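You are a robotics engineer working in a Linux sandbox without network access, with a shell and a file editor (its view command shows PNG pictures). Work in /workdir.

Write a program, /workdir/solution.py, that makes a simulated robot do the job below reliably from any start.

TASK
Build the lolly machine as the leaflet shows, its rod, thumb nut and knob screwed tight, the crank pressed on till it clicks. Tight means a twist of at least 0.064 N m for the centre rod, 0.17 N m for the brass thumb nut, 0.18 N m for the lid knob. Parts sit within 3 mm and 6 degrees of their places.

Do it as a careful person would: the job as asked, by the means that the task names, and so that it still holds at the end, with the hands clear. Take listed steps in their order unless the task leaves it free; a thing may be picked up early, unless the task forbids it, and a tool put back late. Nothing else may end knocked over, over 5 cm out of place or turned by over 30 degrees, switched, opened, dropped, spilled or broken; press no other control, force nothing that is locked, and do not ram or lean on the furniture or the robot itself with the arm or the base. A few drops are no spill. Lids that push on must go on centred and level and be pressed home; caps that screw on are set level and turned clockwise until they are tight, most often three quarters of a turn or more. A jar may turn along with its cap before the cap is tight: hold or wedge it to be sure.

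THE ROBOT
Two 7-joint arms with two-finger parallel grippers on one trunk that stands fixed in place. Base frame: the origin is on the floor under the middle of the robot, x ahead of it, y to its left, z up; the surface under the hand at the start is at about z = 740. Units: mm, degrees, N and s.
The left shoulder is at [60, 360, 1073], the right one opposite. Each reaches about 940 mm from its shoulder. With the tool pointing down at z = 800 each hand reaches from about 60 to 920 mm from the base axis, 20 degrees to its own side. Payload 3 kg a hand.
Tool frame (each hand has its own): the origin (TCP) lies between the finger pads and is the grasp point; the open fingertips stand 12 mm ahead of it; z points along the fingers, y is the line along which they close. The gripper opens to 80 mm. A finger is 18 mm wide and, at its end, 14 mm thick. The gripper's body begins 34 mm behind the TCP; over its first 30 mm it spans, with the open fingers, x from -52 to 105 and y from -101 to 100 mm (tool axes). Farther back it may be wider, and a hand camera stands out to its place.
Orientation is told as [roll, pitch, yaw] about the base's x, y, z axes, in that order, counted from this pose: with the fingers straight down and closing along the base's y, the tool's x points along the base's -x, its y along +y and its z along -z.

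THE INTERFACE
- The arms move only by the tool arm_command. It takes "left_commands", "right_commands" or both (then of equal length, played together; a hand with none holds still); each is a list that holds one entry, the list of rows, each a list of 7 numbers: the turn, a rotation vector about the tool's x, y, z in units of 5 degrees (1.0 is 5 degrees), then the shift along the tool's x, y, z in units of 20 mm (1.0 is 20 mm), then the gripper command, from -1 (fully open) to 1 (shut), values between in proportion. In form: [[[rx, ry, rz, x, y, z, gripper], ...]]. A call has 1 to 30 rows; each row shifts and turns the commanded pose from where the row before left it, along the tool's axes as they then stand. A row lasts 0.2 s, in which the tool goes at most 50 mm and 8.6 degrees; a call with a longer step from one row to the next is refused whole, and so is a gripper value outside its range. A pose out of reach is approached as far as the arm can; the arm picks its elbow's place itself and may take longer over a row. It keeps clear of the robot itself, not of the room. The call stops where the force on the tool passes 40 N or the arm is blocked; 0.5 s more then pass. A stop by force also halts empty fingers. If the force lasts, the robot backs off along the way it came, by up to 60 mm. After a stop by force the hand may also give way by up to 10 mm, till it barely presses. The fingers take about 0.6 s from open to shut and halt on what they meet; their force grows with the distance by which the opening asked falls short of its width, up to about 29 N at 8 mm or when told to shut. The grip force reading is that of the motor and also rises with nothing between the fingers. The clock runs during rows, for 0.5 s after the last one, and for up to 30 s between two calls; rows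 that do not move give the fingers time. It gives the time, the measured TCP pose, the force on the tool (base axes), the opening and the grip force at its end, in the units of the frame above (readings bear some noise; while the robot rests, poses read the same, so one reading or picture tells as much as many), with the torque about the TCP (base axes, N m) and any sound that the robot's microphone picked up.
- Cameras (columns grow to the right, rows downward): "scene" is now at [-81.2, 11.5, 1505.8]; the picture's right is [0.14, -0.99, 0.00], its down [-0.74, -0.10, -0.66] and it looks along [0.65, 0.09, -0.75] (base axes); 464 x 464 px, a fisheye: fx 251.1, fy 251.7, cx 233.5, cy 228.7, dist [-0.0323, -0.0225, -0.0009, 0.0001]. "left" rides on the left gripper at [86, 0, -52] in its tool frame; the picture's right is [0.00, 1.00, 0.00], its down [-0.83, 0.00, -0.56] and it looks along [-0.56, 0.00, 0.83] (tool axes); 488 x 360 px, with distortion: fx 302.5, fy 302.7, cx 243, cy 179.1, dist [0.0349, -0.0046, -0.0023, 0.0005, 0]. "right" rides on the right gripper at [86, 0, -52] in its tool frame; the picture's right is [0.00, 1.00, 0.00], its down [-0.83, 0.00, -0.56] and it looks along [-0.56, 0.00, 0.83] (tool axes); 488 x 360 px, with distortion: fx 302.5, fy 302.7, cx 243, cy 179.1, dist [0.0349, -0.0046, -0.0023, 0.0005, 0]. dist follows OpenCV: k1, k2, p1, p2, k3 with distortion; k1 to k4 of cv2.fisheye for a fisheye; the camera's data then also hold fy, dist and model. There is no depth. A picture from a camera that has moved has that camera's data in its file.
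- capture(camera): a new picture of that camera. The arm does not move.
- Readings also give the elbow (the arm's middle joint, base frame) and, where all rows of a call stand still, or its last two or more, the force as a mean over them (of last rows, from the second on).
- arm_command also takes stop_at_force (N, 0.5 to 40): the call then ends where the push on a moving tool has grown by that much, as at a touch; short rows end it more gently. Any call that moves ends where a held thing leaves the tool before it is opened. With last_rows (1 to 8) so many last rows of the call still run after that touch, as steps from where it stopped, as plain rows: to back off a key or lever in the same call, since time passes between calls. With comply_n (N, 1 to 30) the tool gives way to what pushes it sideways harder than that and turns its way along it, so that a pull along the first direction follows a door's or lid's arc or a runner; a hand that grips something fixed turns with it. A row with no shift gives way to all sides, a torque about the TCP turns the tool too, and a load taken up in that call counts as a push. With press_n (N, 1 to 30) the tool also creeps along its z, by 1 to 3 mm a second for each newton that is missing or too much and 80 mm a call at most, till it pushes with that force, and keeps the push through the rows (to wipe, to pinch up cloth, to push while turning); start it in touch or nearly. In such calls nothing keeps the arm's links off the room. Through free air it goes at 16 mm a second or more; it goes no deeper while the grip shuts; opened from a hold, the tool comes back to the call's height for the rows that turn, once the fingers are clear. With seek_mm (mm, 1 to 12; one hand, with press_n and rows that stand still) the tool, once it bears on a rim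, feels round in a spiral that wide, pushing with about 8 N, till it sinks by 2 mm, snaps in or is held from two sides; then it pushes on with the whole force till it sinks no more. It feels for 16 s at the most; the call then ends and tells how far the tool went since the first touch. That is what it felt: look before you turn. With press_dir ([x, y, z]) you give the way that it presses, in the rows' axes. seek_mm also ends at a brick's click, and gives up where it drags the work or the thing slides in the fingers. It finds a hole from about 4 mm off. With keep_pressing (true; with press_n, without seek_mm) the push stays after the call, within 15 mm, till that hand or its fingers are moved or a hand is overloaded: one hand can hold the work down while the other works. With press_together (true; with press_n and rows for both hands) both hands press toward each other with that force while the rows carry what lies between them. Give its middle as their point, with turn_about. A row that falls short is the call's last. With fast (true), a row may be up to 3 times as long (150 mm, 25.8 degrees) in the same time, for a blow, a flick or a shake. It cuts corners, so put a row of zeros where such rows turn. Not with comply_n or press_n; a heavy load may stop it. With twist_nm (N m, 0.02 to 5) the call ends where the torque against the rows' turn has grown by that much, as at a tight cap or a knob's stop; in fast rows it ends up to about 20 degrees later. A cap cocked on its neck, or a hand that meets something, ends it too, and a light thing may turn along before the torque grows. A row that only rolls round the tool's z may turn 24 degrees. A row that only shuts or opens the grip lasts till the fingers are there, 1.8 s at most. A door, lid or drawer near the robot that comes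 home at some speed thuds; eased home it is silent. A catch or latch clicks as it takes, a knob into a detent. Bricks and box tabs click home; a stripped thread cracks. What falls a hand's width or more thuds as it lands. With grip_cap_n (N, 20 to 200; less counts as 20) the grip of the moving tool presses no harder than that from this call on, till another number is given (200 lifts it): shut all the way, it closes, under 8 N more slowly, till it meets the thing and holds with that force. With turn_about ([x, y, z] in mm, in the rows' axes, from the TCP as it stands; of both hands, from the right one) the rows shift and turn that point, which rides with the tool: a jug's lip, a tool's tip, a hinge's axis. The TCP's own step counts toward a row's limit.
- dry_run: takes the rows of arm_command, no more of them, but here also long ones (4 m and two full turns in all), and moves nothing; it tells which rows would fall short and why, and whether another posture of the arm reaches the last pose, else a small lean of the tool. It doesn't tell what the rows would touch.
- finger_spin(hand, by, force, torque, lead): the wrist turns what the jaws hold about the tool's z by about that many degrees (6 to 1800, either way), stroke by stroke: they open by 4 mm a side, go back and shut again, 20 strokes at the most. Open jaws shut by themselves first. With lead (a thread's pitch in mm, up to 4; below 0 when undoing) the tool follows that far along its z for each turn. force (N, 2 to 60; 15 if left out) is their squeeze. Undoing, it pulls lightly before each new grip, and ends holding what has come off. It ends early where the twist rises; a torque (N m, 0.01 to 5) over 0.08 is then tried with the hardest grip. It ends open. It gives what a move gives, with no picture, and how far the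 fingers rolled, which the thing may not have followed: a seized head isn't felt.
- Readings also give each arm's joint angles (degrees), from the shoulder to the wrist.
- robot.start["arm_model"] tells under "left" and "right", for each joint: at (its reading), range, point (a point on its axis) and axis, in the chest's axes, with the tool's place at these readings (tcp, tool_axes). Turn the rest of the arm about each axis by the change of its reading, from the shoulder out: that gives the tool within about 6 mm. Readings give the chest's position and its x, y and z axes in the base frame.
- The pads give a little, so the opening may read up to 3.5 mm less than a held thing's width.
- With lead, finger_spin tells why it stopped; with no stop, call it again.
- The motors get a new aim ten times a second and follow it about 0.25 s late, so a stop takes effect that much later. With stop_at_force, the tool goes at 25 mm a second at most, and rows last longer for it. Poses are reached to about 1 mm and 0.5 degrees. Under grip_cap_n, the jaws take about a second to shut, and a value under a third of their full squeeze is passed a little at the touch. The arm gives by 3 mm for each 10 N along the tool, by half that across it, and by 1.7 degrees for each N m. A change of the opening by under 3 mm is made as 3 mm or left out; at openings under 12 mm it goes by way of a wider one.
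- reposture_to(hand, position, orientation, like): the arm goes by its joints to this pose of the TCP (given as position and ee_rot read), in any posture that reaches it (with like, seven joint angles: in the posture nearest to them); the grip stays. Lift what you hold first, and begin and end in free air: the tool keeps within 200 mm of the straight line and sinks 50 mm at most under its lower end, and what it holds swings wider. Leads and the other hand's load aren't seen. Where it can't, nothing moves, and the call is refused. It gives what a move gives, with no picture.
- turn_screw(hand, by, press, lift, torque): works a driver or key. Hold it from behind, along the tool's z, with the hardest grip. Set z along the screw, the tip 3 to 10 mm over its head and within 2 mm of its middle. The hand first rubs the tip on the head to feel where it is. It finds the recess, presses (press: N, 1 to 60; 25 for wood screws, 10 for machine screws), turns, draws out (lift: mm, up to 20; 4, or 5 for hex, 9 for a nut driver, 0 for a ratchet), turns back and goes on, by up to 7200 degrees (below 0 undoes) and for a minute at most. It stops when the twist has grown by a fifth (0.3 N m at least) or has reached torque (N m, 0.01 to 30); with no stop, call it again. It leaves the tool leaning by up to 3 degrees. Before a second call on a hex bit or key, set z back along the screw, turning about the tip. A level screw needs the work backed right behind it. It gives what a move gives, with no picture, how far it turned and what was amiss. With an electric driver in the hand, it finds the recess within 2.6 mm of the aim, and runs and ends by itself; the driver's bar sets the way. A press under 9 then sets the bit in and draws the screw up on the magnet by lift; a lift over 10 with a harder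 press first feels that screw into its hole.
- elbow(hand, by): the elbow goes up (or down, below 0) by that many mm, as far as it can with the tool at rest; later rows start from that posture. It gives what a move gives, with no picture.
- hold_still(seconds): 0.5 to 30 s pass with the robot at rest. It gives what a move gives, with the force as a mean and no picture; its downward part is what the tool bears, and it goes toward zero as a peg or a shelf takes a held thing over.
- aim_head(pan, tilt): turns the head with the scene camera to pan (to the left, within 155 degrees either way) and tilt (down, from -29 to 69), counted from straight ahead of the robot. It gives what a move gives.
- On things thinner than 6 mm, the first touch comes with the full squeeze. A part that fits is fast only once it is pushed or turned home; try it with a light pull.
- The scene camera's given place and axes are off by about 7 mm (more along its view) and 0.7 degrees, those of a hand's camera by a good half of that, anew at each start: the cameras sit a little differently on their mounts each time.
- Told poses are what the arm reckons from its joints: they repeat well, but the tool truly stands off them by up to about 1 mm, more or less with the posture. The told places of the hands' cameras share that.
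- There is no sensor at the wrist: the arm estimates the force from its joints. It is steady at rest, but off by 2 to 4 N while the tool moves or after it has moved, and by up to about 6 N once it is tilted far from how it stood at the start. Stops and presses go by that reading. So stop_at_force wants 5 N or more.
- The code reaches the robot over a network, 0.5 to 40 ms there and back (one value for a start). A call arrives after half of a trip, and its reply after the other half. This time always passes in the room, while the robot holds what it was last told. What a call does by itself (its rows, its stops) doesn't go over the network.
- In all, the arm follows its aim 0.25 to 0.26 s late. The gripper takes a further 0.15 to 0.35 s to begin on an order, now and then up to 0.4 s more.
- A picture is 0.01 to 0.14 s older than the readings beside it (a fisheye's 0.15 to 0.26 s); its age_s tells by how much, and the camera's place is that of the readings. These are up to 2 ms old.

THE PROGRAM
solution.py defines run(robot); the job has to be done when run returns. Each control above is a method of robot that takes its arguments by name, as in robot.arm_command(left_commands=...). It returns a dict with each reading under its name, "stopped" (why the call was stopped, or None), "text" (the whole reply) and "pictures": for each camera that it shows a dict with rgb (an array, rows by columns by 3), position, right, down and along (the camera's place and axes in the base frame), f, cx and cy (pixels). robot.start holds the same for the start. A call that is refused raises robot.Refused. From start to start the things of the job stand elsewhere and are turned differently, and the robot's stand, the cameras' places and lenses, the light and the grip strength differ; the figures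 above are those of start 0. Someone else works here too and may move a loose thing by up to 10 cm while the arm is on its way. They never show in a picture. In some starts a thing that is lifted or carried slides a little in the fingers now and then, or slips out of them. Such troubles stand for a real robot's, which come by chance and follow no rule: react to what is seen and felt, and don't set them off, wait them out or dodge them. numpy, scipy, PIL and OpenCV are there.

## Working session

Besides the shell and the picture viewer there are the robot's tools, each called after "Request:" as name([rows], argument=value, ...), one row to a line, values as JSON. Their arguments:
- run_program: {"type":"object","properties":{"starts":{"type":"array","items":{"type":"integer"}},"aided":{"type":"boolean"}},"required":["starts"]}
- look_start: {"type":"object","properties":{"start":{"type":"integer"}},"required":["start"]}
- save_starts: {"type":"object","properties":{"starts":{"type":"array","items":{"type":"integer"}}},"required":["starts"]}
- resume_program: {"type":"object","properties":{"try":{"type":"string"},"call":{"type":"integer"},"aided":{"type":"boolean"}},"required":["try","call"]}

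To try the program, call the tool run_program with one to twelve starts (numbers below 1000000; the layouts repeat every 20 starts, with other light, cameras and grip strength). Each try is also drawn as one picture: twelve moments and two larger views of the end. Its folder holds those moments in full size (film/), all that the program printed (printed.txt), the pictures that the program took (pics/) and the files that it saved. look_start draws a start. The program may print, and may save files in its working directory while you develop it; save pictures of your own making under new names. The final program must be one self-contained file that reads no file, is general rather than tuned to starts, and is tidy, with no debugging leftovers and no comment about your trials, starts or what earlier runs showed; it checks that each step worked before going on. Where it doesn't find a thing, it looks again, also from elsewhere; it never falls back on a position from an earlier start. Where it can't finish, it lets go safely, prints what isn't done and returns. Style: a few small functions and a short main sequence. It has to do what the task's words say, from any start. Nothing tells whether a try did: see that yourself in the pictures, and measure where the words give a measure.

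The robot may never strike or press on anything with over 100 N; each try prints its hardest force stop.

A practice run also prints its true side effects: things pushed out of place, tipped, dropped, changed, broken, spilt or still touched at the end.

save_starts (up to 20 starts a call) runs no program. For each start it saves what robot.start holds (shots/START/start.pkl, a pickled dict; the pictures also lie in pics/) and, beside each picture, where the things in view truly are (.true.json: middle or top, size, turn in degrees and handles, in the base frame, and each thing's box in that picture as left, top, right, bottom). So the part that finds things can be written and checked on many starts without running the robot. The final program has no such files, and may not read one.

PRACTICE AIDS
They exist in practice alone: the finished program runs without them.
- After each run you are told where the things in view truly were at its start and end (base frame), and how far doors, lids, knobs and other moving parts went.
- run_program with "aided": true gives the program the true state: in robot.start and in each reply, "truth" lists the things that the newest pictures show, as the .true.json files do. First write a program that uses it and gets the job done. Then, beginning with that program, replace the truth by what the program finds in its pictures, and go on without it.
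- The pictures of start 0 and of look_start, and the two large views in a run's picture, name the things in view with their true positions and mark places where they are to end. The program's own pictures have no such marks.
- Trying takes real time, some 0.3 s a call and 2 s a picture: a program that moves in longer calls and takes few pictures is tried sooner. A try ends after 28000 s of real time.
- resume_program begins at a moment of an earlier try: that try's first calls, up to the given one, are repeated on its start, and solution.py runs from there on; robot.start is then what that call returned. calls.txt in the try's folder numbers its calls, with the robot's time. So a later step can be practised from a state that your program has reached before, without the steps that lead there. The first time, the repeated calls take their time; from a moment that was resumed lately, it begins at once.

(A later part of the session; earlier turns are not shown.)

```bash
cd /workdir && cat src/d_view.py src/e_arm.py src/f_hand.py
```

```text
# ---------------------------------------------------------------- pictures and edge fitting

class View:
    """A hand-camera picture with the camera's pose and the triangles that may hide things in it."""

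    def __init__(self, picture, camera, blockers=()):
        self.rgb = picture['rgb']
        self.image = cv2.GaussianBlur(self.rgb.astype(np.float32), (0, 0), 0.6)
        self.focal = np.array([picture['f'], picture['fy']])
        self.centre = np.array([picture['cx'], picture['cy']])
        self.dist = np.array(picture['dist'], float)
        self.camera, self.blockers = camera, list(blockers)
        self.size = np.array(self.rgb.shape[1::-1])

    def seen_from(self, camera):
        """The same picture in another frame, with nothing in the way."""
        twin = copy.copy(self)
        twin.camera, twin.blockers = camera, []
        return twin

    def behind(self, *blockers):
        """The same picture with more (shape, pose) things in the way."""
        twin = copy.copy(self)
        twin.blockers = [*self.blockers, *blockers]
        return twin

    def lens(self, local):
        """Pixels of points that are given in the camera's frame."""
        x, y = np.moveaxis(np.clip(local[..., :2] / np.maximum(local[..., 2:], 1e-3), -1.5, 1.5), -1, 0)
        k1, k2, p1, p2, k3 = self.dist
        rr = x * x + y * y
        scale = 1 + rr * (k1 + rr * (k2 + rr * k3))
        return np.stack([x * scale + 2 * p1 * x * y + p2 * (rr + 2 * x * x),
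                         y * scale + p1 * (rr + 2 * y * y) + 2 * p2 * x * y], -1) * self.focal + self.centre

    def project(self, points):
        return self.lens(carry(inv(self.camera), points))

    def inside(self, pixels, margin=3):
        return ((pixels > margin) & (pixels < self.size - 1 - margin)).all(-1)

    def sample(self, image, pixels):
        return cv2.remap(image, pixels.astype(np.float32), None, cv2.INTER_LINEAR, borderMode=cv2.BORDER_REPLICATE)

    def colours(self):
        """Each pixel's colour class, judged against the table's own colour."""
        red, green, blue = np.moveaxis(np.log(cv2.GaussianBlur(self.image, (0, 0), 1.0) + 8), -1, 0)
        tones = np.stack([red - green, blue - green, (red + green + blue) / 3])
        tan = (abs(tones[0] - 0.14) < 0.17) & (abs(tones[1] + 0.22) < 0.1)
        red, blue, light = tones - np.median(tones[:, tan | ~tan.any()], 1)[:, None, None]
        return np.select([red > 0.5, blue > 0.45, blue < -0.4, light < -0.75, red - blue > 0.22, blue - red > 0.13],
                         [RED, BLUE, YELLOW, BLACK, WOOD, GREY]).astype(np.uint8)

    def colours_without(self, things, low=True):
        """The colour classes on the table top, with the blockers and the given (shape, pose) things blanked out."""
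        top = cv2.morphologyEx((self.colours == BARE).astype(np.uint8), cv2.MORPH_OPEN, np.ones((25, 25)))
        if top.any():
            cv2.fillConvexPoly(top, cv2.convexHull(cv2.findNonZero(top)), 1)
        colours = np.pad(np.where(top | (not low), self.colours, UNSEEN)[1:-1, 1:-1], 1, constant_values=UNSEEN)
        for shape, pose in [*self.blockers, *things]:
            local = carry(inv(self.camera) @ pose, np.r_[shape.hull, shape.points])
            if (local[:, 2] > 20).any():
                hull = cv2.convexHull(self.lens(local[local[:, 2] > 20]).astype(np.int32))
                cv2.fillConvexPoly(colours, hull, UNSEEN)
                cv2.polylines(colours, [hull], True, UNSEEN, 12 if shape is FINGER else 5)
        return colours

    def edge_points(self, shape, pose, blockers=(), most=1000):
        """The visible edge points of a shape, with their pixels and normals; all poses are in the camera's frame."""
        points, tangents, lifted = shape.outline(pose)
        pixels = self.lens(carry(pose, points))
        seen = np.flatnonzero(self.inside(pixels))
        seen = seen[~hidden(carry(pose, lifted[seen]), [*blockers, (shape, pose)])]
        if shape.dark:  # its edges show only against something else
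            seen = seen[~hidden(3 * carry(pose, lifted[seen]), [(shape, pose)])]
        seen = seen[::len(seen) // most + 1]
        run = self.lens(carry(pose, points[seen] + 0.1 * tangents[seen])) - pixels[seen]
        return points[seen], pixels[seen], unit(run[:, ::-1] * (1, -1))

    def edge_match(self, shape, pose, trials, blur=2.0):
        """How well the edges match at each trial pose, of many that look much like `pose`; all in the base frame."""
        to_camera = inv(self.camera)
        points, _, normals = self.edge_points(shape, to_camera @ pose, [(s, to_camera @ p) for s, p in self.blockers], 200)
        if not len(points):
            return np.zeros((len(trials), 0))
        local = to_camera @ trials
        pixels = self.lens((points @ local[:, :3, :3].transpose(0, 2, 1) + local[:, None, :3, 3]).astype(np.float32))
        step = np.linalg.norm(self.sample(self.image, pixels + blur * normals)
                              - self.sample(self.image, pixels - blur * normals), axis=2)
        return step / (step + 30) * self.inside(pixels, 0)

    def contrast(self, pixels, normals, reach):
        """The strength of the picture's edges at half-pixel steps along each normal."""
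        steps = np.arange(-2 * reach - 2, 2 * reach + 3) / 2
        line = pixels[:, None] + steps[:, None] * normals[:, None]
        aside = (normals[:, ::-1] * (1, -1))[:, None]
        profile = sum(self.sample(self.image, line + k * aside) for k in (-1.2, 0, 1.2)) / 3
        return np.linalg.norm(profile[:, 2:] - profile[:, :-2], axis=2), steps[1:-1]

    def nearest_edges(self, pixels, normals, reach):
        """For each point the offset along its normal to the likeliest edge, and a weight from 0 to 1."""
        if not len(pixels):
            return np.zeros(0), np.zeros(0)
        strength, steps = self.contrast(pixels, normals, reach)
        before, here, after = strength[:, :-2], strength[:, 1:-1], strength[:, 2:]
        weight = np.where((here >= before) & (here > after), here ** 2 / (here ** 2 + 7.0 ** 2), 0)
        best = (weight * here ** 0.3 * np.exp(-(steps[1:-1] / reach) ** 2)).argmax(1)
        before, here, after, weight = (v[np.arange(len(best)), best] for v in (before, here, after, weight))
        fraction = np.clip((before - after) / np.minimum(2 * (before - 2 * here + after), -1e-6), -0.5, 0.5)
        return steps[1:-1][best] + fraction / 2, weight


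def adjust(scene, spread, reaches=(5, 3, 2, 2)):
    """Least-squares fit of model edges to pictures.

    scene(parameters) lists (view, shape, pose in the camera's frame); spread is each parameter's prior spread
    about 0. Returns the parameters and, for each entry, how well each of its edge points lies on an edge.
    """
    spread = np.asarray(spread, float)
    values = np.zeros(len(spread))
    for reach in reaches:
        entries = scene(values)
        poses = np.array([[pose for _, _, pose in scene(values + 0.01 * e)] for e in np.eye(len(values))])
        parts = []
        for k, (view, shape, pose) in enumerate(entries):
            blockers = [(s, inv(view.camera) @ p) for s, p in view.blockers]
            blockers += [(s, p) for v, s, p in entries if v is view and p is not pose]
            points, pixels, normals = view.edge_points(shape, pose, blockers)
            local = carry(pose, points)
            gain = np.stack([((view.lens(local + 0.01 * e) - pixels) * normals).sum(1) for e in np.eye(3)], 1)
            lever = gain[:, :, None] * np.c_[points, np.ones(len(points))][:, None]
            slopes = lever.reshape(-1, 12) @ (poses[:, k] - pose)[:, :3].reshape(-1, 12).T * 1e4
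            parts.append((*view.nearest_edges(pixels, normals, reach), slopes))
        offset, weight, slopes = map(np.concatenate, zip(*parts))
        step = np.zeros(len(values))
        for width in np.geomspace(reach / 2, reach / 4, 6):
            weighted = slopes.T * weight / (1 + ((slopes @ step - offset) / width) ** 2) ** 2
            step = np.linalg.solve(weighted @ slopes + np.diag(spread ** -2), weighted @ offset - values / spread ** 2)
        values = values + step
    return values, [w * (abs(s @ step - o) < 0.8) for o, w, s in parts]


def share(hits):
    """The share of edge points that lie on edges, over several pictures."""
    hits = np.concatenate(hits, -1)
    return hits.sum(-1) / (hits.shape[-1] + 10)


def fit(views, shape, pose, spread, reaches=(5, 3, 2, 2), about=None):
    """Refines a shape's pose; spread holds the freedom of three shifts and three turns in the frame `about`."""
    about = pose if about is None else about
    free = np.flatnonzero(spread)

    def moved(values):
        six = np.zeros(6)
        six[free] = values
        return about @ nudge(six) @ inv(about) @ pose

    values, hits = adjust(lambda v: [(view, shape, inv(view.camera) @ moved(v)) for view in views],
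                          np.asarray(spread)[free], reaches)
    return moved(values), share(hits)


def refit(views, shape, pose, spread, about, nudges):
    """Fits a shape where it should be; and, in case that it has moved, farther afield and after the likeliest nudge."""
    trials = about @ nudges @ inv(about) @ pose
    rough = trials[share([view.edge_match(shape, pose, trials) for view in views]).argmax()]
    fits = [fit(views, shape, start, spread, reaches, about)
            for start, reaches in ((pose, (3, 2, 2)), (pose, (8, 5, 3, 2, 2)), (rough, (5, 3, 2, 2)))]
    return fits[np.argmax([edges - doubt for (_, edges), doubt in zip(fits, (0, 0.02, 0.08))])]


# ---------------------------------------------------------------- arm geometry

def hand_spheres(opening):
    """The gripper's bulk as (x, y, z, radius) in the tool frame."""
    y = opening / 2
    half = [(0, y + 7, 3, 10), (0, y + 15, -12, 11), (0, y + 19, -28, 12), (0, 16, -58, 23), (0, 48, -58, 23),
            (0, 80, -58, 23), (0, 25, -85, 32), (0, 72, -82, 31), (0, 50, -135, 36), (0, 84, -138, 33)]
    middle = [(-36, 0, -66, 25), (95, 0, -68, 21), (62, 0, -84, 18), (0, 0, -140, 50), (0, 0, -195, 55), (0, 0, -255, 55)]
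    return np.array(half + [(a, -b, c, r) for a, b, c, r in half] + middle, float)


def hand_corners(opening):
    """The points of the gripper and wrist that would meet the table first, in the tool frame."""
    quarter = np.array([(9, opening / 2 + 12, 12), (20, 104, -35), (32, 104, -100), (70, 90, -205)])
    return np.array([(-54, y, -47) for y in (-20, 20)] + [(98, y, -50) for y in (-16, 16)]
                    + [corner * (x, y, 1) for corner in quarter for x in (-1, 1) for y in (-1, 1)])


class Arm:
    """The kinematics of one arm; its methods take many postures or poses at once."""

    def __init__(self, side, start):
        model, chest = start['arm_model'][side], np.array(start['chest position'])
        self.at, self.range = np.array(model['at']), np.array(model['range'])
        self.pivots, self.axes = np.array(model['point']) + chest, unit(np.array(model['axis']))
        self.tool = shift(*(model['tcp'] + chest))
        self.tool[:3, :3] = np.transpose(model['tool_axes'])
        self.outward = np.sign(self.pivots[0, 1])

    def links(self, joints):
        """How each link has moved from the model's posture."""
        steps = np.tile(np.eye(4), (len(joints), 7, 1, 1))
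        turns = ((joints - self.at)[..., None] * self.axes).reshape(-1, 3)
        steps[..., :3, :3] = Rotation.from_rotvec(turns, degrees=True).as_matrix().reshape(-1, 7, 3, 3)
        steps[..., :3, 3] = self.pivots - np.einsum('nkij,kj->nki', steps[..., :3, :3], self.pivots)
        return np.stack(list(itertools.accumulate(np.moveaxis(steps, 1, 0), np.matmul)), 1)

    def postures(self, poses, near=None):
        """Joint angles for tool poses, elbow up or near a posture, and the degrees left to the joints' limits."""
        poses = np.array(poses)
        joints = np.zeros((len(poses), 7)) + ([0, 20, 0, 115, 0, 45, 0] if near is None else near)
        if near is None:
            wrist = poses[:, :3, 3] - 205 * poses[:, :3, 2] - self.pivots[0]
            bearing = np.degrees(np.arctan2(wrist[:, 1], wrist[:, 0]))
            yaw = np.degrees(np.arctan2(-poses[:, 0, 1], poses[:, 1, 1]))
            joints[:, 0], joints[:, 6] = -self.outward * bearing, self.outward * (yaw - bearing)
        for _ in range(14):
            links = self.links(joints)
            tool = links[:, -1] @ self.tool
            miss = np.c_[(poses - tool)[:, :3, 3] / 300,
                         Rotation.from_matrix(poses[:, :3, :3] @ tool[:, :3, :3].transpose(0, 2, 1)).as_rotvec()]
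            axes = np.einsum('nkij,kj->nki', links[..., :3, :3], self.axes)
            pivots = np.einsum('nkij,kj->nki', links[..., :3, :3], self.pivots) + links[..., :3, 3]
            slopes = np.concatenate([np.cross(axes, tool[:, None, :3, 3] - pivots) / 300, axes], -1)
            eased = slopes * np.array([1, 1, 0.15, 1, 1, 1, 1])[:, None]
            step = eased @ np.linalg.solve(slopes.transpose(0, 2, 1) @ eased + 0.002 * np.eye(6), miss[..., None])
            joints += np.degrees(step[..., 0]) / np.maximum(2 * abs(step).max(1), 1)
        if near is None:
            joints = self.range.mean(1) + wrap(joints - self.range.mean(1))
        slack = np.minimum(joints - self.range[:, 0], self.range[:, 1] - joints).min(1)
        return joints, np.where(abs(miss).max(1) < 0.005, np.minimum(slack, joints[:, 3] - 35), -99)

    def spheres(self, joints, opening, load=()):
        """The bulk of forearm, hand and load as (x, y, z, radius) in the base frame."""
        elbow, wrist, inward = self.pivots[3], self.pivots[5], -self.outward * self.axes[5]
        forearm = np.array([(*(wrist + along * (elbow - wrist) + aside * inward), radius) for along, aside, radius in
                            [(0, 0, 62), (0, 70, 58), (0.3, 55, 62), (0.6, 0, 100), (1, 0, 120)]])
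        knuckle = np.array([(*(wrist + carry(self.tool, (0, 0, -205))) / 2, 60)])
        links = self.links(joints)
        groups = [(links[:, -1] @ self.tool, np.array([*hand_spheres(opening), *load])),
                  (links[:, 5], knuckle), (links[:, 4], forearm)]
        return np.concatenate([moved_spheres(poses, local) for poses, local in groups], 1)


def moved_spheres(poses, spheres):
    centres = np.einsum('nij,kj->nki', poses[:, :3, :3], spheres[:, :3]) + poses[:, None, :3, 3]
    return np.concatenate([centres, np.broadcast_to(spheres[:, 3:], (*centres.shape[:2], 1))], -1)


# ---------------------------------------------------------------- moving a hand

class Trouble(Exception):
    """A step did not go as it should."""


class Slip(Trouble):
    """A part has left the fingers."""

    def __init__(self, name, pose):
        super().__init__(f'the {name} slipped out of the fingers')
        self.name, self.pose = name, pose


class Hand(Arm):
    """One arm with its gripper and camera, and its latest readings."""

    def __init__(self, robot, side):
        super().__init__(side, robot.start)
        self.robot, self.side = robot, side
        self.read(robot.start)
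        self.opening, self.load, self.held, self.origin = 80, None, None, None
        picture = robot.start['pictures'][side]
        camera = shift(*picture['position'])
        camera[:3, :3] = Rotation.from_matrix(np.transpose([picture[k] for k in ('right', 'down', 'along')])).as_matrix()
        self.mount = inv(self.pose) @ camera

    def read(self, reply):
        position, angles, self.joints, self.force, self.torque, self.width = (
            np.array(reply[f'{self.side}_{key}'], float)
            for key in ('position', 'ee_rot', 'joint angles', 'contact_force', 'wrist_torque', 'width'))
        self.pose = shift(*position) @ turn(z=angles[2]) @ turn(y=angles[1]) @ turn(x=angles[0]) @ DOWN
        self.text, self.stopped = reply['text'], reply['stopped']

    def call(self, control, **arguments):
        try:
            self.read(getattr(self.robot, control)(**arguments))
        except self.robot.Refused as refusal:
            raise Trouble(f'the robot refused a move: {refusal}') from refusal
        if self.load and (self.width < 1 or 'left the tool' in self.text):
            name, self.load = self.load, None
            raise Slip(name, self.pose @ self.held)

    def play(self, steps, **options):
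        """Plays steps (three shifts and three turns each, in the tool's axes) until the robot stops them."""
        rows = [[*map(float, (*step[3:] / 5, *step[:3] / 20, 1 - self.opening / 40))] for step in steps]
        for first in range(0, len(rows), 30):
            self.call('arm_command', **{f'{self.side}_commands': [rows[first:first + 30]]}, **options)
            if self.stopped:
                break
        return self.stopped

    def move(self, *poses, speed=240.0, **options):
        """Goes through the poses, easing in and out, at up to `speed` mm a second. Tells why it stopped, if it did."""
        path = [self.pose, *poses]
        legs = np.linalg.norm([as_six(inv(a) @ b).reshape(2, 3) for a, b in itertools.pairwise(path)], axis=2)
        marks = np.r_[0, np.cumsum((legs / (speed / 5, min(speed / 12, 8.3))).max(1) + 1e-4)]
        count = np.arange(1, int(marks[-1] + min(marks[-1], speed / 100) + 1) + 1)
        pace = np.minimum(np.minimum(count, count[::-1]), 1 + speed / 100)
        stations = between(path, marks, np.r_[0, np.cumsum(pace)] * marks[-1] / pace.sum())
        return self.play([as_six(inv(a) @ b) for a, b in itertools.pairwise(stations)], **options)

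    def stay(self, rows=2, **options):
        return self.play(np.zeros((rows, 6)), **options)

    def reach(self, *poses, speed=240.0):
        """Goes through free air."""
        if self.move(*poses, speed=speed) or np.linalg.norm(as_six(inv(self.pose) @ poses[-1])) > 8:
            raise Trouble(f'the {self.side} hand was held up: {self.stopped or "out of reach"}')

    def settle(self, pose, speed=100.0):
        """Goes through free air and takes out what is left of the error."""
        for _ in range(4):
            self.reach(pose, speed=speed)
            if np.linalg.norm(as_six(inv(self.pose) @ pose)) < 0.4:
                break

    def grip(self, opening):
        self.opening = opening
        self.stay(1)

    def load_spheres(self):
        if not self.load:
            return []
        return [(*point, 4) for point in carry(self.held, SHAPES[self.load].spread_points)]

    def bulk(self):
        return self.spheres(self.joints[None], self.width, self.load_spheres())[0]

    def fingers(self):
        return [turn(z=angle) @ shift(y=self.width / 2) for angle in (0, 180)]

    def look(self):
        self.stay(1)
        picture = self.robot.capture(camera=self.side)['pictures'][self.side]
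        return View(picture, self.pose @ self.mount, [(FINGER, self.pose @ finger) for finger in self.fingers()])

    def route(self, goal, height):
        """Poses and postures on the way across at a height, from over the hand to over the goal; None if out of reach."""
        rise, fall = (np.linspace(pose, shift(z=max(height - pose[2, 3], 0)) @ pose, 5) for pose in (self.pose, goal))
        rising, rise_slack = self.postures(rise, self.joints)
        falling, fall_slack = self.postures(fall, self.postures([goal])[0][0])
        joints = np.linspace(rising[-1], falling[-1], 26)
        poses = self.links(joints)[:, -1] @ self.tool
        poses[:, 2, 3] = np.linspace(rise[-1, 2, 3], fall[-1, 2, 3], 26)
        poses[[0, -1]] = rise[-1], fall[-1]
        return (poses, self.postures(poses, joints)[0]) if min(*rise_slack[1:], *fall_slack) > -5 else None
```

```bash
cd /workdir && cat src/g_bench.py src/h_locate.py src/i_find.py
```

```text
# ---------------------------------------------------------------- the bench

def prisms(name, pose):
    """The room that a thing takes, as upright prisms: (pose of the top, half sizes, rounding)."""
    if name in BOXES:
        return [(pose @ shift(x, y, top), (a, b), 0) for x, y, a, b, top in BOXES[name]]
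    points, middle = carry(pose, SHAPES[name].points), carry(pose, SHAPES[name].middle)[:2]
    return [(shift(*middle, points[:, 2].max()), (0, 0), np.linalg.norm(points[:, :2] - middle, axis=1).max())]


def gap_to(spheres, obstacles):
    """The least gap of each set of spheres to the prisms."""
    gap = np.full(len(spheres), 999.0)
    for pose, half, rounding in obstacles:
        local = carry(inv(pose), spheres[..., :3])
        aside = np.maximum(np.linalg.norm(np.maximum(abs(local[..., :2]) - half, 0), axis=-1) - rounding, 0)
        gap = np.minimum(gap, (np.hypot(aside, np.maximum(local[..., 2], 0)) - spheres[..., 3]).min(1))
    return gap


def gap_between(spheres, others):
    """The least gap of each set of spheres to one other set."""
    distance = np.linalg.norm(spheres[:, :, None, :3] - others[:, :3], axis=-1)
    return (distance - spheres[:, :, None, 3] - others[:, 3]).min((1, 2))


class Bench:
    """What is known of the things on the table, and the two hands that work among them."""

    def __init__(self, robot):
        self.hands = [Hand(robot, side) for side in ('left', 'right')]
        self.places, self.built, self.failed_grips, self.area = {}, [], [], None
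        self.loose = {'crank', *THREADS}

    def other(self, hand):
        return self.hands[hand is self.hands[0]]

    def machine(self):
        body = self.places['body']
        return {'body': body, **{name: body @ SEATS[name] for name in self.built}}

    def things(self, ignore=()):
        things = {**self.places, **(self.machine() if 'body' in self.places else {})}
        return {name: pose for name, pose in things.items() if name not in ignore}

    def shapes(self, ignore=()):
        return [(SHAPES[name], pose) for name, pose in self.things(ignore).items()]

    def obstacles(self, ignore=()):
        shoulders = [(shift(*hand.pivots[0]), (0, 0), 110) for hand in self.hands if 'shoulders' not in ignore]
        return shoulders + [prism for name, pose in self.things(ignore).items() for prism in prisms(name, pose)]

    def rate(self, hand, poses, opening, ignore=(), beside=None):
        """How much room, in mm or degrees, the arm has at each tool pose and on its way down to it."""
        poses = np.array(poses)
        joints, slack = hand.postures(poses)
        spheres = hand.spheres(joints, opening)
        room = np.min([slack, hand.postures(shift(z=130) @ poses, joints)[1], 12 + abs(joints[:, 5]),
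                       gap_to(spheres, self.obstacles(ignore))], 0)
        return room if beside is None else np.minimum(room, gap_between(spheres, beside))

    def way(self, hand, goal):
        """A hand's route to a goal at the lowest height that clears everything; None if none does."""
        options, other = [(4, None)], self.other(hand).bulk()
        for height in np.arange(max(min(hand.pose[2, 3], goal[2, 3]), TABLE + 140), TABLE + 520, 30):
            route = hand.route(goal, height)
            if route:
                spheres = hand.spheres(route[1], hand.width, hand.load_spheres())
                apart = gap_between(spheres, other)
                apart = apart.min() + max(26 - max(min(apart[[0, -1]]), 10), 0)
                options.append((min(gap_to(spheres, self.obstacles()).min(), apart, 25), route))
                if options[-1][0] == 25:
                    break
        if options[-1][0] < 25: debug('tight travel', hand.side, None, None, max(option[0] for option in options))
        return max(options, key=lambda option: option[0])[1]

    def lowered(self, hand, poses, joints, goal):
        """A route that rises only where something is in the way: a load is carried low, where a fall does little harm."""
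        spheres = hand.spheres(joints, hand.width, hand.load_spheres())
        obstacles = [*self.obstacles(['shoulders']), (shift(z=TABLE + 5), (2000, 2000), 0)]
        heights = poses[:, 2, 3] - sum(5 * (gap_to(spheres - (0, 0, drop, 0), obstacles) > 25) for drop in range(5, 500, 5))
        heights[[0, -1]] = np.maximum(heights[[0, -1]], (hand.pose[2, 3], goal[2, 3]))
        apart = abs(np.arange(len(poses)) - np.arange(len(poses))[:, None])
        heights = (heights - 60 * np.maximum(apart - 1, 0)).max(1)
        return [shift(z=height - pose[2, 3]) @ pose for height, pose in zip(heights, poses)]

    def travel(self, hand, goal, opening=None):
        """Takes a hand to a pose; the jaws move on the way down."""
        route = self.way(hand, goal)
        if route is None:
            raise Trouble(f'the {hand.side} hand finds no clear way')
        if hand.load:
            hand.reach(*self.lowered(hand, *route, goal), speed=80 if hand.load == 'body' else 180)
        else:
            hand.reach(*route[0])
        hand.opening = hand.opening if opening is None else opening
        hand.reach(goal, speed=140)

    def park(self, hand):
        rest = tool(330, 600 * hand.outward, TABLE + 300, 20 * hand.outward)
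        if np.linalg.norm(hand.pose - rest) > 20:
            self.travel(hand, rest)

    def look_at(self, point, distance, yaws=range(0, 360, 30), tilt=0):
        """A picture of a point, from as near to the given distance as a free hand has room for."""
        options = []
        for hand, extra, lean in itertools.product([hand for hand in self.hands if not hand.load], (0, 40, 80, 160), (0, 25)):
            back = shift(*-carry(hand.mount, (0, 0, distance + extra)))
            poses = [tool(*point, yaw, max(tilt - lean, -40)) @ back for yaw in yaws]
            beside = self.other(hand).bulk() if self.other(hand).load else None
            for pose, room in zip(poses, self.rate(hand, poses, 80, beside=beside)):
                way = np.linalg.norm(as_six(inv(hand.pose) @ pose))
                options.append((min(room, 22) - extra / 20 - lean / 4 - way / 200, hand, pose))
        for _, hand, pose in sorted([option for option in options if option[0] > -10], key=lambda option: -option[0]):
            if not self.other(hand).load:
                self.park(self.other(hand))
            if self.way(hand, pose):
                self.travel(hand, pose, 80)
                return hand.look()
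        raise Trouble('no camera can be brought to look there')

    def free(self, name, poses):
        """The gap that a thing would have to the others at each pose; below 0 where it would leave the area in use."""
        spheres = moved_spheres(poses, np.pad(SHAPES[name].spread_points, ((0, 0), (0, 1))))
        outside = (spheres[..., :2] @ self.area[:, :2].T + self.area[:, 2]).max((1, 2))
        return np.where(outside > 5, -1, gap_to(spheres, self.obstacles([name])))


# ---------------------------------------------------------------- finding things

def resting(name, lean):
    """The pose of a thing that lies on the floor of its frame, turned by `lean`, with its middle over the origin."""
    shape = SHAPES[name]
    return shift(*-carry(lean, shape.middle)[:2], -carry(lean, shape.hull)[:, 2].min()) @ lean


def upright(name):
    return resting(name, turn(x={'chute': 16, 'crank': 14, 'coin': 20}.get(name, 0)))


@functools.cache
def leans_of(name):
    """Roughly the ways in which a part can come to rest, upright first."""
    shape, leans = SHAPES[name], [upright(name)]
    around = shape.hull - shape.scatter(3000).mean(0)
    for up in sorted(-ConvexHull(shape.hull).equations[:, :3], key=lambda up: -(around @ up).min()):
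        heights = -(unit(up + 0.02 * grid(*[(0, -1, 1)] * 3)[:, :3, 3]) @ around.T).min(1)
        roll = np.degrees(np.arcsin(up[0])) if name in KEYED else 0
        pitch = np.degrees(np.arctan2(up[1], up[2]) if name in KEYED else np.arccos(np.clip(up[2], -1, 1)))
        lean = resting(name, turn(y=-roll) @ turn(x=pitch))
        if heights.min() > heights[0] - 0.09 and (up[2] > -0.01 or name not in REVERSIBLE) \
                and all(lean[2, :3] @ other[2, :3] < 0.965 for other in leans):
            leans.append(lean)
    return leans


def has_heading(name, pose):
    return name in KEYED or abs(pose[2, 2]) < 0.99


def centre(name, pose):
    return carry(pose, SHAPES[name].middle)


@functools.cache
def colour_probes(name, up):
    """Points on the top of a thing that lies with the given side up, and as many just around it."""
    shape, up = SHAPES[name], unit(np.array(up))
    count, margin = int(30 + shape.radius / 2), min(0.3 * shape.radius, 40)
    top = shape.scatter(8 * count, up)
    around = top + margin * unit(np.cross(np.random.default_rng(1).normal(size=top.shape), up))
    outward = ((around - top) * (top - shape.middle)).sum(1) > 0
    apart = np.linalg.norm(np.cross(around[:, None] - top, up), axis=2).min(1) * outward
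    return np.r_[top[:count], around[np.argsort(-apart)[:count]]]


def others_than(bench, name):
    return bench.shapes([name, *{'holder': SLOTS, 'body': bench.built}.get(name, ())])


def colour_maps(bench, views, name):
    return [(view, view.colours_without(others_than(bench, name), name != 'leaflet')) for view in views]


def colour_counts(maps, name, poses):
    """For poses with the same side up: how many probes show the thing's colour and how many don't, on it and around it."""
    probes = colour_probes(name, tuple(poses[0, 2, :3].round(1)))
    points = probes @ poses[:, :3, :3].transpose(0, 2, 1) + poses[:, None, :3, 3]
    own, other = np.zeros((2, len(poses), 2))
    for view, colours in maps:
        column, row = np.moveaxis(np.clip(view.project(points) + 0.5, 0, view.size - 1).astype(int), -1, 0)
        seen = colours[row, column].reshape(len(poses), 2, -1)
        own += (seen == COLOURS[name]).sum(2)
        other += 0.7 * (seen == BARE).sum(2) + 0.3 * ((seen != UNSEEN) & (seen != COLOURS[name])).sum(2)
    return own, other


def colour_match(maps, name, poses):
    own, other = colour_counts(maps, name, poses)
    return own[:, 0] / (own + other + 5)[:, 0] - (own[:, 1] + 3) / (own + other + 3)[:, 1]


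def likely_poses(maps, name, leans):
    """Rough poses on the table, all unlike each other, where a thing's colour and size fit best."""
    shape, kernel = SHAPES[name], np.ones((7, 7))
    step = min(shape.radius / 4, 20)
    cells = np.stack(np.meshgrid(np.arange(150, 1100, step), span(700, step), TABLE + centre(name, leans[0])[2]), -1)[:, :, 0]
    votes = np.zeros(cells.shape[:2])
    for view, colours in maps:
        seen = cv2.remap(colours, view.project(cells).astype(np.float32), None, cv2.INTER_NEAREST, borderValue=UNSEEN)
        votes += cv2.dilate(1.0 * (seen == COLOURS[name]), kernel) - cv2.erode(1.0 * (seen == BARE), kernel)
    cells = cells[votes > (-1 if name == 'leaflet' else 0)]
    if not len(cells):
        return []
    spots = np.tile(shift(z=TABLE), (len(cells), 1, 1))
    spots[:, :2, 3] = cells[:, :2]
    yaws = span(40, 20) - 90 if name == 'leaflet' else range(0, 360, 20)
    groups = [spots @ turn(z=yaw) @ lean for lean in leans for yaw in (yaws if has_heading(name, lean) else [0])]
    match, found = np.concatenate([colour_match(maps, name, group) for group in groups]), []
    poses = np.concatenate(groups)[np.argsort(-match)[:(match > max(0.1, match.max() - 0.25)).sum()]]
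    probes = np.c_[shape.middle + shape.radius * np.eye(3), np.ones(3)].T
    while len(poses) and len(found) < 4 * len(groups) ** 0.5:
        found.append(poses[0])
        poses = poses[np.linalg.norm((poses - poses[0]) @ probes, axis=1).max(1) > 0.3 * shape.radius]
    return found


def snap_to_edges(views, name, pose, scale):
    """The best (match, pose) among poses on the table around a rough one."""
    about, reach = shift(*centre(name, pose)), scale * min(SHAPES[name].radius / 4, 20)
    yaws = scale * span(10, 5) if has_heading(name, pose) else [0]
    trials = about @ grid(*[span(reach, reach / 3)] * 2, [0], [0], [0], yaws) @ inv(about) @ pose
    blurs = [max(1.5, reach / 4 * view.focal[0] / np.linalg.norm((view.camera - about)[:3, 3])) for view in views]
    match = share([view.edge_match(SHAPES[name], pose, trials, blur) for view, blur in zip(views, blurs)])
    return match.max(), trials[match.argmax()]


def locate(bench, views, name, leans):
    """The best (score, pose) of a thing on the table; a score over 1 leaves no doubt that it is there."""
    maps = colour_maps(bench, views, name)
    rough = [snap_to_edges(views, name, pose, 1) for pose in likely_poses(maps, name, leans)]
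    rough.sort(key=lambda entry: -entry[0] - colour_match(maps, name, entry[1][None])[0])
    found = [(0, None)]
    for _, pose in rough[:4 + len(leans)]:
        for scale in 1, 1 / 3:
            pose = snap_to_edges(views, name, pose, scale)[1]
        spread = (3, 3, 0.1, 0, 0, 4 * has_heading(name, pose))
        pose, edges = fit(views, SHAPES[name], pose, spread, (4, 3, 2, 2), shift(*centre(name, pose)))
        found.append((edges + colour_match(maps, name, pose[None])[0], pose))
    return max(found, key=lambda entry: entry[0])


def find_lean(views, name, point, leans):
    """The (pose, share of edges) that fits best, of all the ways in which a thing may lie or be propped at a point."""
    found = []
    for lean in leans:
        yaws = range(0, 360, 15) if has_heading(name, lean) else [0]
        rough = [snap_to_edges(views, name, on_table(*point[:2], yaw) @ lean, 1) for yaw in yaws]
        for _, pose in sorted(rough, key=lambda entry: -entry[0])[:3]:
            for scale in 1 / 2, 1 / 6:
                pose = snap_to_edges(views, name, pose, scale)[1]
            for freedom, doubt in ((0.1, 0, 0), 0), ((1, 3, 3), 0.07):
                spread = (3, 3, *freedom, 4 * has_heading(name, lean))
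                pose, edges = fit(views, SHAPES[name], pose, spread, (7, 5, 3, 2, 2), shift(*centre(name, pose)))
                found.append((pose, edges - doubt))
    return max(found[::1 if name in SEATS else 2], key=lambda entry: entry[1])


def gone(bench, view):
    """The things that the picture should show and doesn't."""
    names = []
    for name, pose in bench.places.items():
        if name != 'leaflet' and not in_holder(bench, name) and view.inside(view.project(centre(name, pose))):
            own, other = (count[0, 0] for count in colour_counts(colour_maps(bench, [view], name), name, pose[None]))
            if other > 14 + 2 * own:
                names.append(name)
    return names


def survey(bench, hand):
    """Pictures of the hand's half of the table."""
    bench.park(bench.other(hand))
    views = []
    for x, y in (400, 400), (400, 130), (620, 130), (720, 265), (620, 400):
        bench.travel(hand, tool(x, y * hand.outward, TABLE + 340, tilt=15 * (x < 700)), 80)
        views.append(hand.look())
    return views


def shift_mount(hand, views, change):
    hand.mount = hand.mount @ change
    for view in views:
        view.camera = view.camera @ change


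def centre_camera(hand, views):
    """Finds roughly where a camera truly sits, from where it sees the finger pads."""
    trials, told = grid(span(10, 0.8), span(10, 0.8), span(18, 2)), inv(hand.mount)
    match = share([view.seen_from(np.eye(4)).edge_match(pad_edges(hand.width), told, trials @ told) for view in views])
    shift_mount(hand, views, inv(trials[match.argmax()]))


def calibrate(bench, views):
    """Fits both cameras' mounts and the places of the bold parts to all the survey pictures at once."""
    names = [name for name in bench.places if COLOURS[name] not in (GREY, WOOD) and name not in SLOTS or name == 'plate']
    parts = [(h, n, view) for h, hand in enumerate(bench.hands) for view in views[hand] for n, name in enumerate(names)
             if view.inside(view.project(bench.places[name][:3, 3]), 10)]
    pads = [(h, view.seen_from(hand.mount), pad_edges(hand.width)) for h, hand in enumerate(bench.hands) for view in views[hand]]

    def place(values, n):
        x, y, yaw = values[18 + 3 * n:21 + 3 * n]
        return bench.places[names[n]] @ shift(x, y) @ turn(z=yaw)

    def scene(values):
        undo, places = [inv(nudge(six)) for six in values[:12].reshape(2, 6)], [place(values, n) for n in range(len(names))]
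        return [(view, SHAPES[names[n]], undo[h] @ inv(view.camera) @ shift(*values[12 + 3 * h:15 + 3 * h]) @ places[n])
                for h, n, view in parts] + [(view, wire, undo[h] @ inv(view.camera)) for h, view, wire in pads]

    values, _ = adjust(scene, [2, 2, 2, 0.4, 0.4, 0.4] * 2 + [0.3] * 6 + [3, 3, 1] * len(names), (6, 4, 3, 2, 2))
    debug('calibrated', '', None, None, values[:18])
    bench.places.update({name: place(values, n) for n, name in enumerate(names)})
    for hand, six in zip(bench.hands, values[:12].reshape(2, 6)):
        shift_mount(hand, views[hand], nudge(six))


def note(bench, name, pose):
    """Records where a thing is; what stands in the holder goes with it."""
    if name == 'holder':
        for part, slot in SLOTS.items():
            if 'holder' not in bench.places or in_holder(bench, part):
                bench.places[part] = pose @ slot
    bench.places[name] = pose


def in_holder(bench, name):
    return name in SLOTS and name in bench.places and np.allclose(bench.places[name], bench.places['holder'] @ SLOTS[name], atol=5)


def views_around(bench, name, point):
    """Close pictures of a point where a thing should be, from as many of three sides as can be reached."""
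    views = []
    for side in -105, 0, 105:
        with contextlib.suppress(Trouble):
            views.append(bench.look_at(point, min(130 + 2 * SHAPES[name].radius, 340), span(30, 15) + side))
    if not views:
        raise Trouble(f'no camera gets near the {name}')
    return views


def make_sure(bench, name, point, leans):
    """Looks for a thing from close by and notes how it lies; tells whether it is there."""
    views = views_around(bench, name, point)
    score, pose = locate(bench, views, name, leans[:4])
    points = [point, centre(name, pose)] if score > 0.55 else [point]
    in_sight = [view.behind(*others_than(bench, name)) for view in views]
    pose, edges = max((find_lean(in_sight, name, point, leans) for point in points), key=lambda entry: entry[1])
    colour = colour_match(colour_maps(bench, views, name), name, pose[None])[0]
    for view in views: debug('closer', name, view, [(name, pose)], edges, colour, pose[2, :3], centre(name, pose))
    if edges + max(colour, 0.4) / 3 < 0.6:
        return False
    note(bench, name, pose)
    return True


def search(bench, name, near, leans):
    """Finds a thing on the table, looking first near a point and then all over."""
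    points = np.array([(x, y) for x in (380, 560, 740) for y in (-420, -140, 140, 420)])
    for point in [near, *points[np.hypot(*(points - near[:2]).T).argsort()]]:
        with contextlib.suppress(Trouble):
            view = bench.look_at((*point[:2], TABLE), 380, tilt=20)
            score, pose = locate(bench, [view], name, leans[:4])
            debug('search', name, view, [(name, pose)] * (pose is not None), score)
            if score > 0.55 and make_sure(bench, name, centre(name, pose), leans):
                return
    raise Trouble(f'the {name} is nowhere to be seen')


def search_holder(bench, name):
    """Finds the holder again and tells whether a part stands in it."""
    search(bench, 'holder', bench.places['holder'][:3, 3], [upright('holder')])
    slot = bench.places['holder'] @ SLOTS[name]
    views = [view.behind(*others_than(bench, name)) for view in views_around(bench, name, centre(name, slot))]
    pose, edges = refit(views, SHAPES[name], slot, (2, 2, 0.5, 2, 2, 2), slot, grid(span(4, 1), span(4, 1)))
    for view in views: debug('slot', name, view, [(name, pose)], as_six(inv(slot) @ pose), edges)
    if edges > 0.36:
        bench.places[name] = slot
    return edges > 0.36


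def find_things(bench):
    views = {hand: survey(bench, hand) for hand in bench.hands[::-1]}
    for hand in views:
        centre_camera(hand, views[hand])
    doubts = {}
    for names in (('leaflet', 'body', 'rotor', 'guard', 'seat', 'plate', 'knob'),
                  ('holder', 'bowl', 'lid', 'globe', 'dish', 'chute', 'crank', 'nut')):
        for name in names:
            score, pose = locate(bench, sum(views.values(), []), name, [upright(name)])
            debug('found', name, None, [(name, pose)], score)
            if score > 0.55:
                note(bench, name, pose)
            if score < 1:
                doubts[name] = centre(name, pose) if score else np.array([560, 0, TABLE])
        calibrate(bench, views)
    for name, near in doubts.items():
        search(bench, name, near, [upright(name)])
    corners = np.concatenate([carry(pose, shape.hull)[:, :2] for shape, pose in bench.shapes()])
    bench.area = ConvexHull(corners).equations


# ---------------------------------------------------------------- planning
```

```bash
cd /workdir && cat src/j_plan.py src/k_handle.py
```

```text
Plan = collections.namedtuple('Plan', 'take put hand grip place goal')


def turns_of(name):
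    """The turns about its own upright that leave a part looking the same."""
    return np.array([turn(z=yaw) for yaw in range(0, 360, 360 if name in KEYED else 15)])


def brace_poses():
    """Tool poses in the body's frame with the shut fingertips just behind it, opposite the crank shaft."""
    poses = []
    for roll, (yaw, tilt) in itertools.product(span(50, 12.5), [(-90, -12), (-90, -25), (-90, -38), (90, 50)]):
        pose = turn(y=roll) @ tool(yaw=yaw, tilt=tilt)
        poses.append(shift(0, 42, 76) @ pose @ shift(-8.7 * np.sign(tilt), 0, -12))
    return np.array(poses)


def plan_brace(bench, hand, pressing):
    """The room and the pose for the other hand to back the body while `hand` is at the pose `pressing`."""
    poses = bench.places['body'] @ brace_poses()
    beside = hand.spheres(hand.postures([pressing])[0], 40)[0]
    room = np.min([bench.rate(bench.other(hand), shift(*back * bench.places['body'][:3, 1]) @ poses, 0, bench.machine(), beside)
                   for back in (0, 15)], 0)
    return room.max(), poses[room.argmax()]


def opening_for(grip):
    return min(grip.width + 12, 80)


def rate_taking(bench, hand, name, grip, places):
    """The room for a grip at each of a part's places; a grip like one that has failed counts as cramped."""
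    poses = places @ grip.pose
    room = bench.rate(hand, poses, opening_for(grip), [name, 'holder' if in_holder(bench, name) else name])
    for failed in bench.failed_grips:
        alike = (abs(poses - failed) < (0.3, 0.3, 0.3, 3)).all((1, 2))
        room = np.where(alike, np.minimum(room, 8) - 6, room)
    return room


def plan_carry(bench, name, grips, goals, braced=False):
    """The roomiest way to take a part and hold it at one of the goals."""
    options, place = [], bench.places[name]
    places = place[None] if has_heading(name, place) else place @ turns_of(name)
    near = 'body' in bench.places and np.linalg.norm((goals[0] - bench.places['body'])[:2, 3]) < 100
    for hand, grip in itertools.product(bench.hands, grips):
        take = rate_taking(bench, hand, name, grip, places)
        put = bench.rate(hand, goals @ grip.pose, opening_for(grip), [name, *(bench.machine() if near else ())])
        if braced:
            put = np.minimum(put, plan_brace(bench, hand, goals[0] @ grip.pose)[0])
        options.append(Plan(take.max(), put.max(), hand, grip, places[take.argmax()], goals[put.argmax()]))
    return max(options, key=lambda plan: min(max(plan.take, -8) + 12, plan.put) + 0.01 * (plan.put + plan.take))


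def plan_fitting(bench, name):
    turns = grid([0], [0], [0], [0], [0], (0, -8, 8, -16, 16)) if name == 'dish' else turns_of(name)
    goals = bench.places['body'] @ SEATS[name] @ turns
    plan = plan_carry(bench, name, GRIPS[name][:1], goals, name == 'crank')
    if len(GRIPS[name]) > 1 and (plan.take < 12 or plan.put < 25):
        plan = plan_carry(bench, name, GRIPS[name], goals, name == 'crank')
    return plan


def pinches(name, poses):
    """Grips whose pads meet opposite faces of a part, with the hand clear of the table at each of the part's poses."""
    points, up, grips = SHAPES[name].scatter(2500), poses[0][2, :3], []
    axes = np.eye(3) if name in KEYED else turns_of(name)[:12 if has_heading(name, poses[0]) else 1:3, :3, 0]
    for axis, sign, tilt in itertools.product([axis for axis in axes if abs(axis @ up) < 0.5], (1, -1), range(-40, 66, 5)):
        frame = np.eye(4)
        frame[:3, :3] = Rotation.align_vectors([sign * axis, up], np.eye(3)[1:], [1e4, 1])[0].as_matrix()
        frame = frame @ tool(tilt=tilt)
        local = carry(inv(frame), points)
        spots = local[:400] + np.random.default_rng(0).uniform(-7, 7, (400, 3))
        spots[:, 1], corners = local[:, 1].mean(), hand_corners(min(np.ptp(local[:, 1]) + 12, 80))
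        heights = [carry(pose @ frame, spots[:, None] + corners)[..., 2].min(1) for pose in poses]
        spots = spots[np.min(heights, 0) > TABLE + 2]
        x, y, z = abs(local[:, 0] - spots[:, :1]), local[:, 1], local[:, 2] - spots[:, 2:]
        swept, pad = (x < 11) & (z < 14), (x < 7) & (abs(z - 2) < 7)
        high, low = np.where(swept, y, -99).max(1), np.where(swept, y, 99).min(1)
        touch = np.minimum((pad & (y > high[:, None] - 0.6)).sum(1), (pad & (y < low[:, None] + 0.6)).sum(1))
        touch = touch * (high - low < 72) * (z.min(1) > -33)
        if touch.max(initial=0) > 4:
            k = touch.argmax()
            grips.append((touch[k], Grip(frame @ shift(spots[k, 0], (high + low)[k] / 2, spots[k, 2]), (high - low)[k])))
    return [grip for touch, grip in grips if touch > 0.6 * max(touch for touch, _ in grips)]


def free_places(bench, name, lean):
    """Poses for a part on roomy spots of the table, from which it can be taken up to be fitted."""
    spots = grid(np.arange(400, 700, 25), span(425, 25), [TABLE + 1.5])
    away = [np.linalg.norm((spots - bench.places[thing])[:, :2, 3], axis=1) for thing in ('body', name)]
    merit = np.minimum(bench.free(name, spots @ lean), 50) + np.minimum(away[0], 220) / 4 - away[1] / 20
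    yaws = grid([0], [0], [0], [0], [0], range(0, 360, 30))
    spots = (spots[np.argsort(-merit)[:12:2], None] @ yaws).reshape(-1, 4, 4)
    room = np.max([rate_taking(bench, hand, name, grip, spots @ upright(name))
                   for hand, grip in itertools.product(bench.hands, GRIPS[name])], 0)
    return spots[room > min(room.max() - 5, 15)] @ lean


def plan_setting(bench, name):
    """A way to put a part on a free spot: upright or nearly so, or else lying so that it can be righted next."""
    place, halfway = bench.places[name], turn(x=-90 if name in ('coin', 'crank') else 75)
    targets = [(upright(name), short) for short in (0, 12, 25, 45)]
    if place[2, :3] @ halfway[2, :3] < 0.9:
        targets += [(halfway, short) for short in (0, 15, 35, 55)]
    for lean, short in targets:
        lean = resting(name, lean @ turn(*short * unit(np.cross(place[2, :3], lean[2, :3]))))
        grips = pinches(name, [place, shift(z=TABLE + 1.5) @ lean])
        plan = grips and plan_carry(bench, name, grips, free_places(bench, name, lean))
        if plan and plan.take > -3 and plan.put > 0:
            return plan
    return None


def rehearse(bench, site, enough):
    """How cramped the steps would be with the machine at a site; it stops counting at `enough`."""
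    trial, lack = copy.copy(bench), 0
    trial.places, trial.built = {**bench.places, 'body': site}, []
    if site is not bench.places['body']:
        lack = 25 + max(15 - min(plan_carry(bench, 'body', GRIPS['body'], site[None])[:2]), 0) ** 2
    for name in SEATS:
        plan = plan_fitting(trial, name)
        lack += max(20 - plan.put, 0) ** 2 + np.clip(6 - plan.take, 0, 8) ** 2
        if lack > enough:
            break
        trial.built.append(name)
        del trial.places[name]
    return lack


def choose_site(bench):
    """Where to build: where the body stands, if the arms can work there, or else on a free spot close by."""
    body = bench.places['body']
    sites = grid(np.arange(440, 700, 15), span(240, 15), [TABLE], [0], [0], np.arange(-210, 31, 15))
    gaps = bench.free('body', sites)
    sites, gaps = sites[gaps > 8], gaps[gaps > 8]
    fronts = [sites @ SEATS[name] @ GRIPS[name][0].pose for name in ('dish', 'crank')]
    rooms = [gap_to(moved_spheres(poses, hand_spheres(54)), bench.obstacles(['body', 'dish'])) for poses in fronts]
    yaws = np.array([yaw_of(site) for site in sites])
    way = np.linalg.norm((sites - body)[:, :2, 3], axis=1) / 40
    cost = way - np.minimum(gaps, 20) / 2 - np.minimum(np.min(rooms, 0), 22) + abs(abs(wrap(yaws + 90)) - 45) / 10
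    best = rehearse(bench, body, np.inf), body
    for _ in range(40):
        if best[0] < 35 or not np.isfinite(cost).any():
            break
        k = cost.argmin()
        best = min(best, (rehearse(bench, sites[k], best[0]), sites[k]), key=lambda entry: entry[0])
        cost[(np.linalg.norm((sites - sites[k])[:, :2, 3], axis=1) < 40) & (yaws == yaws[k])] = np.inf
    debug('site', '', None, None, body[:2, 3], yaw_of(body), best[1][:2, 3], yaw_of(best[1]), best[0])
    return best[1]


# ---------------------------------------------------------------- handling parts

def measure(bench, views, name):
    """Refines the place of a part that is about to be taken; the last picture must still show it there."""
    place, shape = bench.places[name], SHAPES[name]
    lean, heading = 0.03 * (name == 'rod' and in_holder(bench, name)), has_heading(name, place)
    nudges = grid(span(8, 1), span(8, 1), [0], [0], [0], span(12 * heading, 3))
    pose, edges = refit(views, shape, place, (3, 3, 0.1, lean, lean, 4 * heading), shift(*place[:3, 3]), nudges)
    last = fit(views[-1:], shape, pose, (0.1, 0.1), (2,))[1]
    debug('measure', name, views[-1], [(name, pose)], as_six(inv(place) @ pose), edges, last, gone(bench, views[-1]))
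    if last < 0.25:
        raise Trouble(f'the {name} is not where it was')
    bench.places[name] = pose


def measure_load(hand, views, spread=(0.08, 0.5, 1.5, 0.5, 0.5, 0.5)):
    """Finds how the load sits in the fingers; one picture is believed about a larger slide only if that fits far better."""
    name, expected = hand.load, hand.pose @ hand.held
    about = shift(*hand.pose[:3, 3]) @ turn(z=yaw_of(hand.pose @ DOWN))
    nudges = np.r_[grid(span(6, 1), [0], np.arange(-10, 5), [0], span(18, 3)), grid([0], [0], [0], span(6, 2), span(6, 2), span(24, 2))]
    kept = refit(views, SHAPES[name], expected, spread, about, grid([0]))
    slid = refit(views, SHAPES[name], expected, (1, 0.5, 1, 2, 2, 2), about, nudges)
    pose, edges = slid if slid[1] > kept[1] * (1.5 if len(views) == 1 else 1) else kept
    for view in views: debug('load', name, view, [(name, pose)], as_six(inv(about) @ pose @ inv(expected) @ about), kept[1], slid[1], hand.width, 'SLID' * (pose is slid[0] and len(views) == 1))
    hand.held = inv(hand.pose) @ pose


def grasp(bench, name, plan):
    hand, grip, views = plan.hand, plan.grip, []
    bench.places[name] = plan.place
    bench.park(bench.other(hand))
    above = shift(z=65) @ plan.place @ grip.pose
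    openings = [opening for opening in range(20, 81, 20)
                if gap_to(moved_spheres(above[None], hand_spheres(opening)), bench.obstacles([name])) > min(plan.take, 10)]
    bench.travel(hand, above, max([opening_for(grip), *openings]))
    for height in 25, 0:
        views.append(hand.look())
        measure(bench, views, name)
        goal = bench.places[name] @ grip.pose
        if height:
            hand.grip(opening_for(grip))
        if hand.move(shift(z=height) @ goal, speed=60, stop_at_force=8) and hand.pose[2, 3] > goal[2, 3] + 2:
            bench.failed_grips.append(goal)
            raise Trouble(f'something is in the way of the {name}')
    hand.settle(shift(z=1) @ hand.pose if hand.stopped else goal)
    hand.grip(0)
    debug('gripped', name, None, None, hand.width, grip.width, hand.force)
    if hand.width < 1 or abs(hand.width - grip.width) > 3.5:
        hand.grip(opening_for(grip))
        bench.failed_grips.append(goal)
        raise Trouble(f'the fingers missed the {name}')
    hand.origin = bench.places.pop(name)
    hand.load, hand.held = name, inv(hand.pose) @ hand.origin
    measure_load(hand, [hand.look()], (0.3, 1, 0.08, 0.5, 0.3, 1))


def take(bench, name, plan):
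    grasp(bench, name, plan)
    plan.hand.reach(shift(z=45 if name in SLOTS else 20) @ plan.hand.pose, speed=80)


def aim_for(hand, goal):
    """The tool pose that brings the held part to a goal; a round part keeps the tool's heading."""
    if not has_heading(hand.load, goal):
        goal = goal @ turn(z=yaw_of(inv(goal) @ hand.pose @ hand.held))
    return goal @ inv(hand.held)


def release(bench, hand):
    """Opens the fingers a little, and notes where that leaves the load."""
    name, hand.load = hand.load, None
    bench.places[name] = hand.pose @ hand.held
    hand.grip(min(float(hand.width) + (4.5 if name == 'coin' else 10), 80))


def lift_off(hand):
    hand.reach(shift(z=30) @ hand.pose, speed=80)


def set_down(bench, hand, goal):
    """Puts the load on the table, or back in the holder."""
    name = hand.load
    bench.park(bench.other(hand))
    bench.travel(hand, shift(z=45 if name in SLOTS else 25) @ goal @ inv(hand.held))
    measure_load(hand, [hand.look()])
    hand.reach(aim_for(hand, shift(z=40 if name in SLOTS else 20) @ goal), speed=50)
    hand.move(aim_for(hand, shift(z=-5) @ goal), speed=25, stop_at_force=14 if name == 'body' else 5)
    debug('set down', name, None, None, as_six(inv(goal) @ hand.pose @ hand.held), hand.force)
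    release(bench, hand)
    bench.places[name] = goal
    lift_off(hand)


# ---------------------------------------------------------------- building
```

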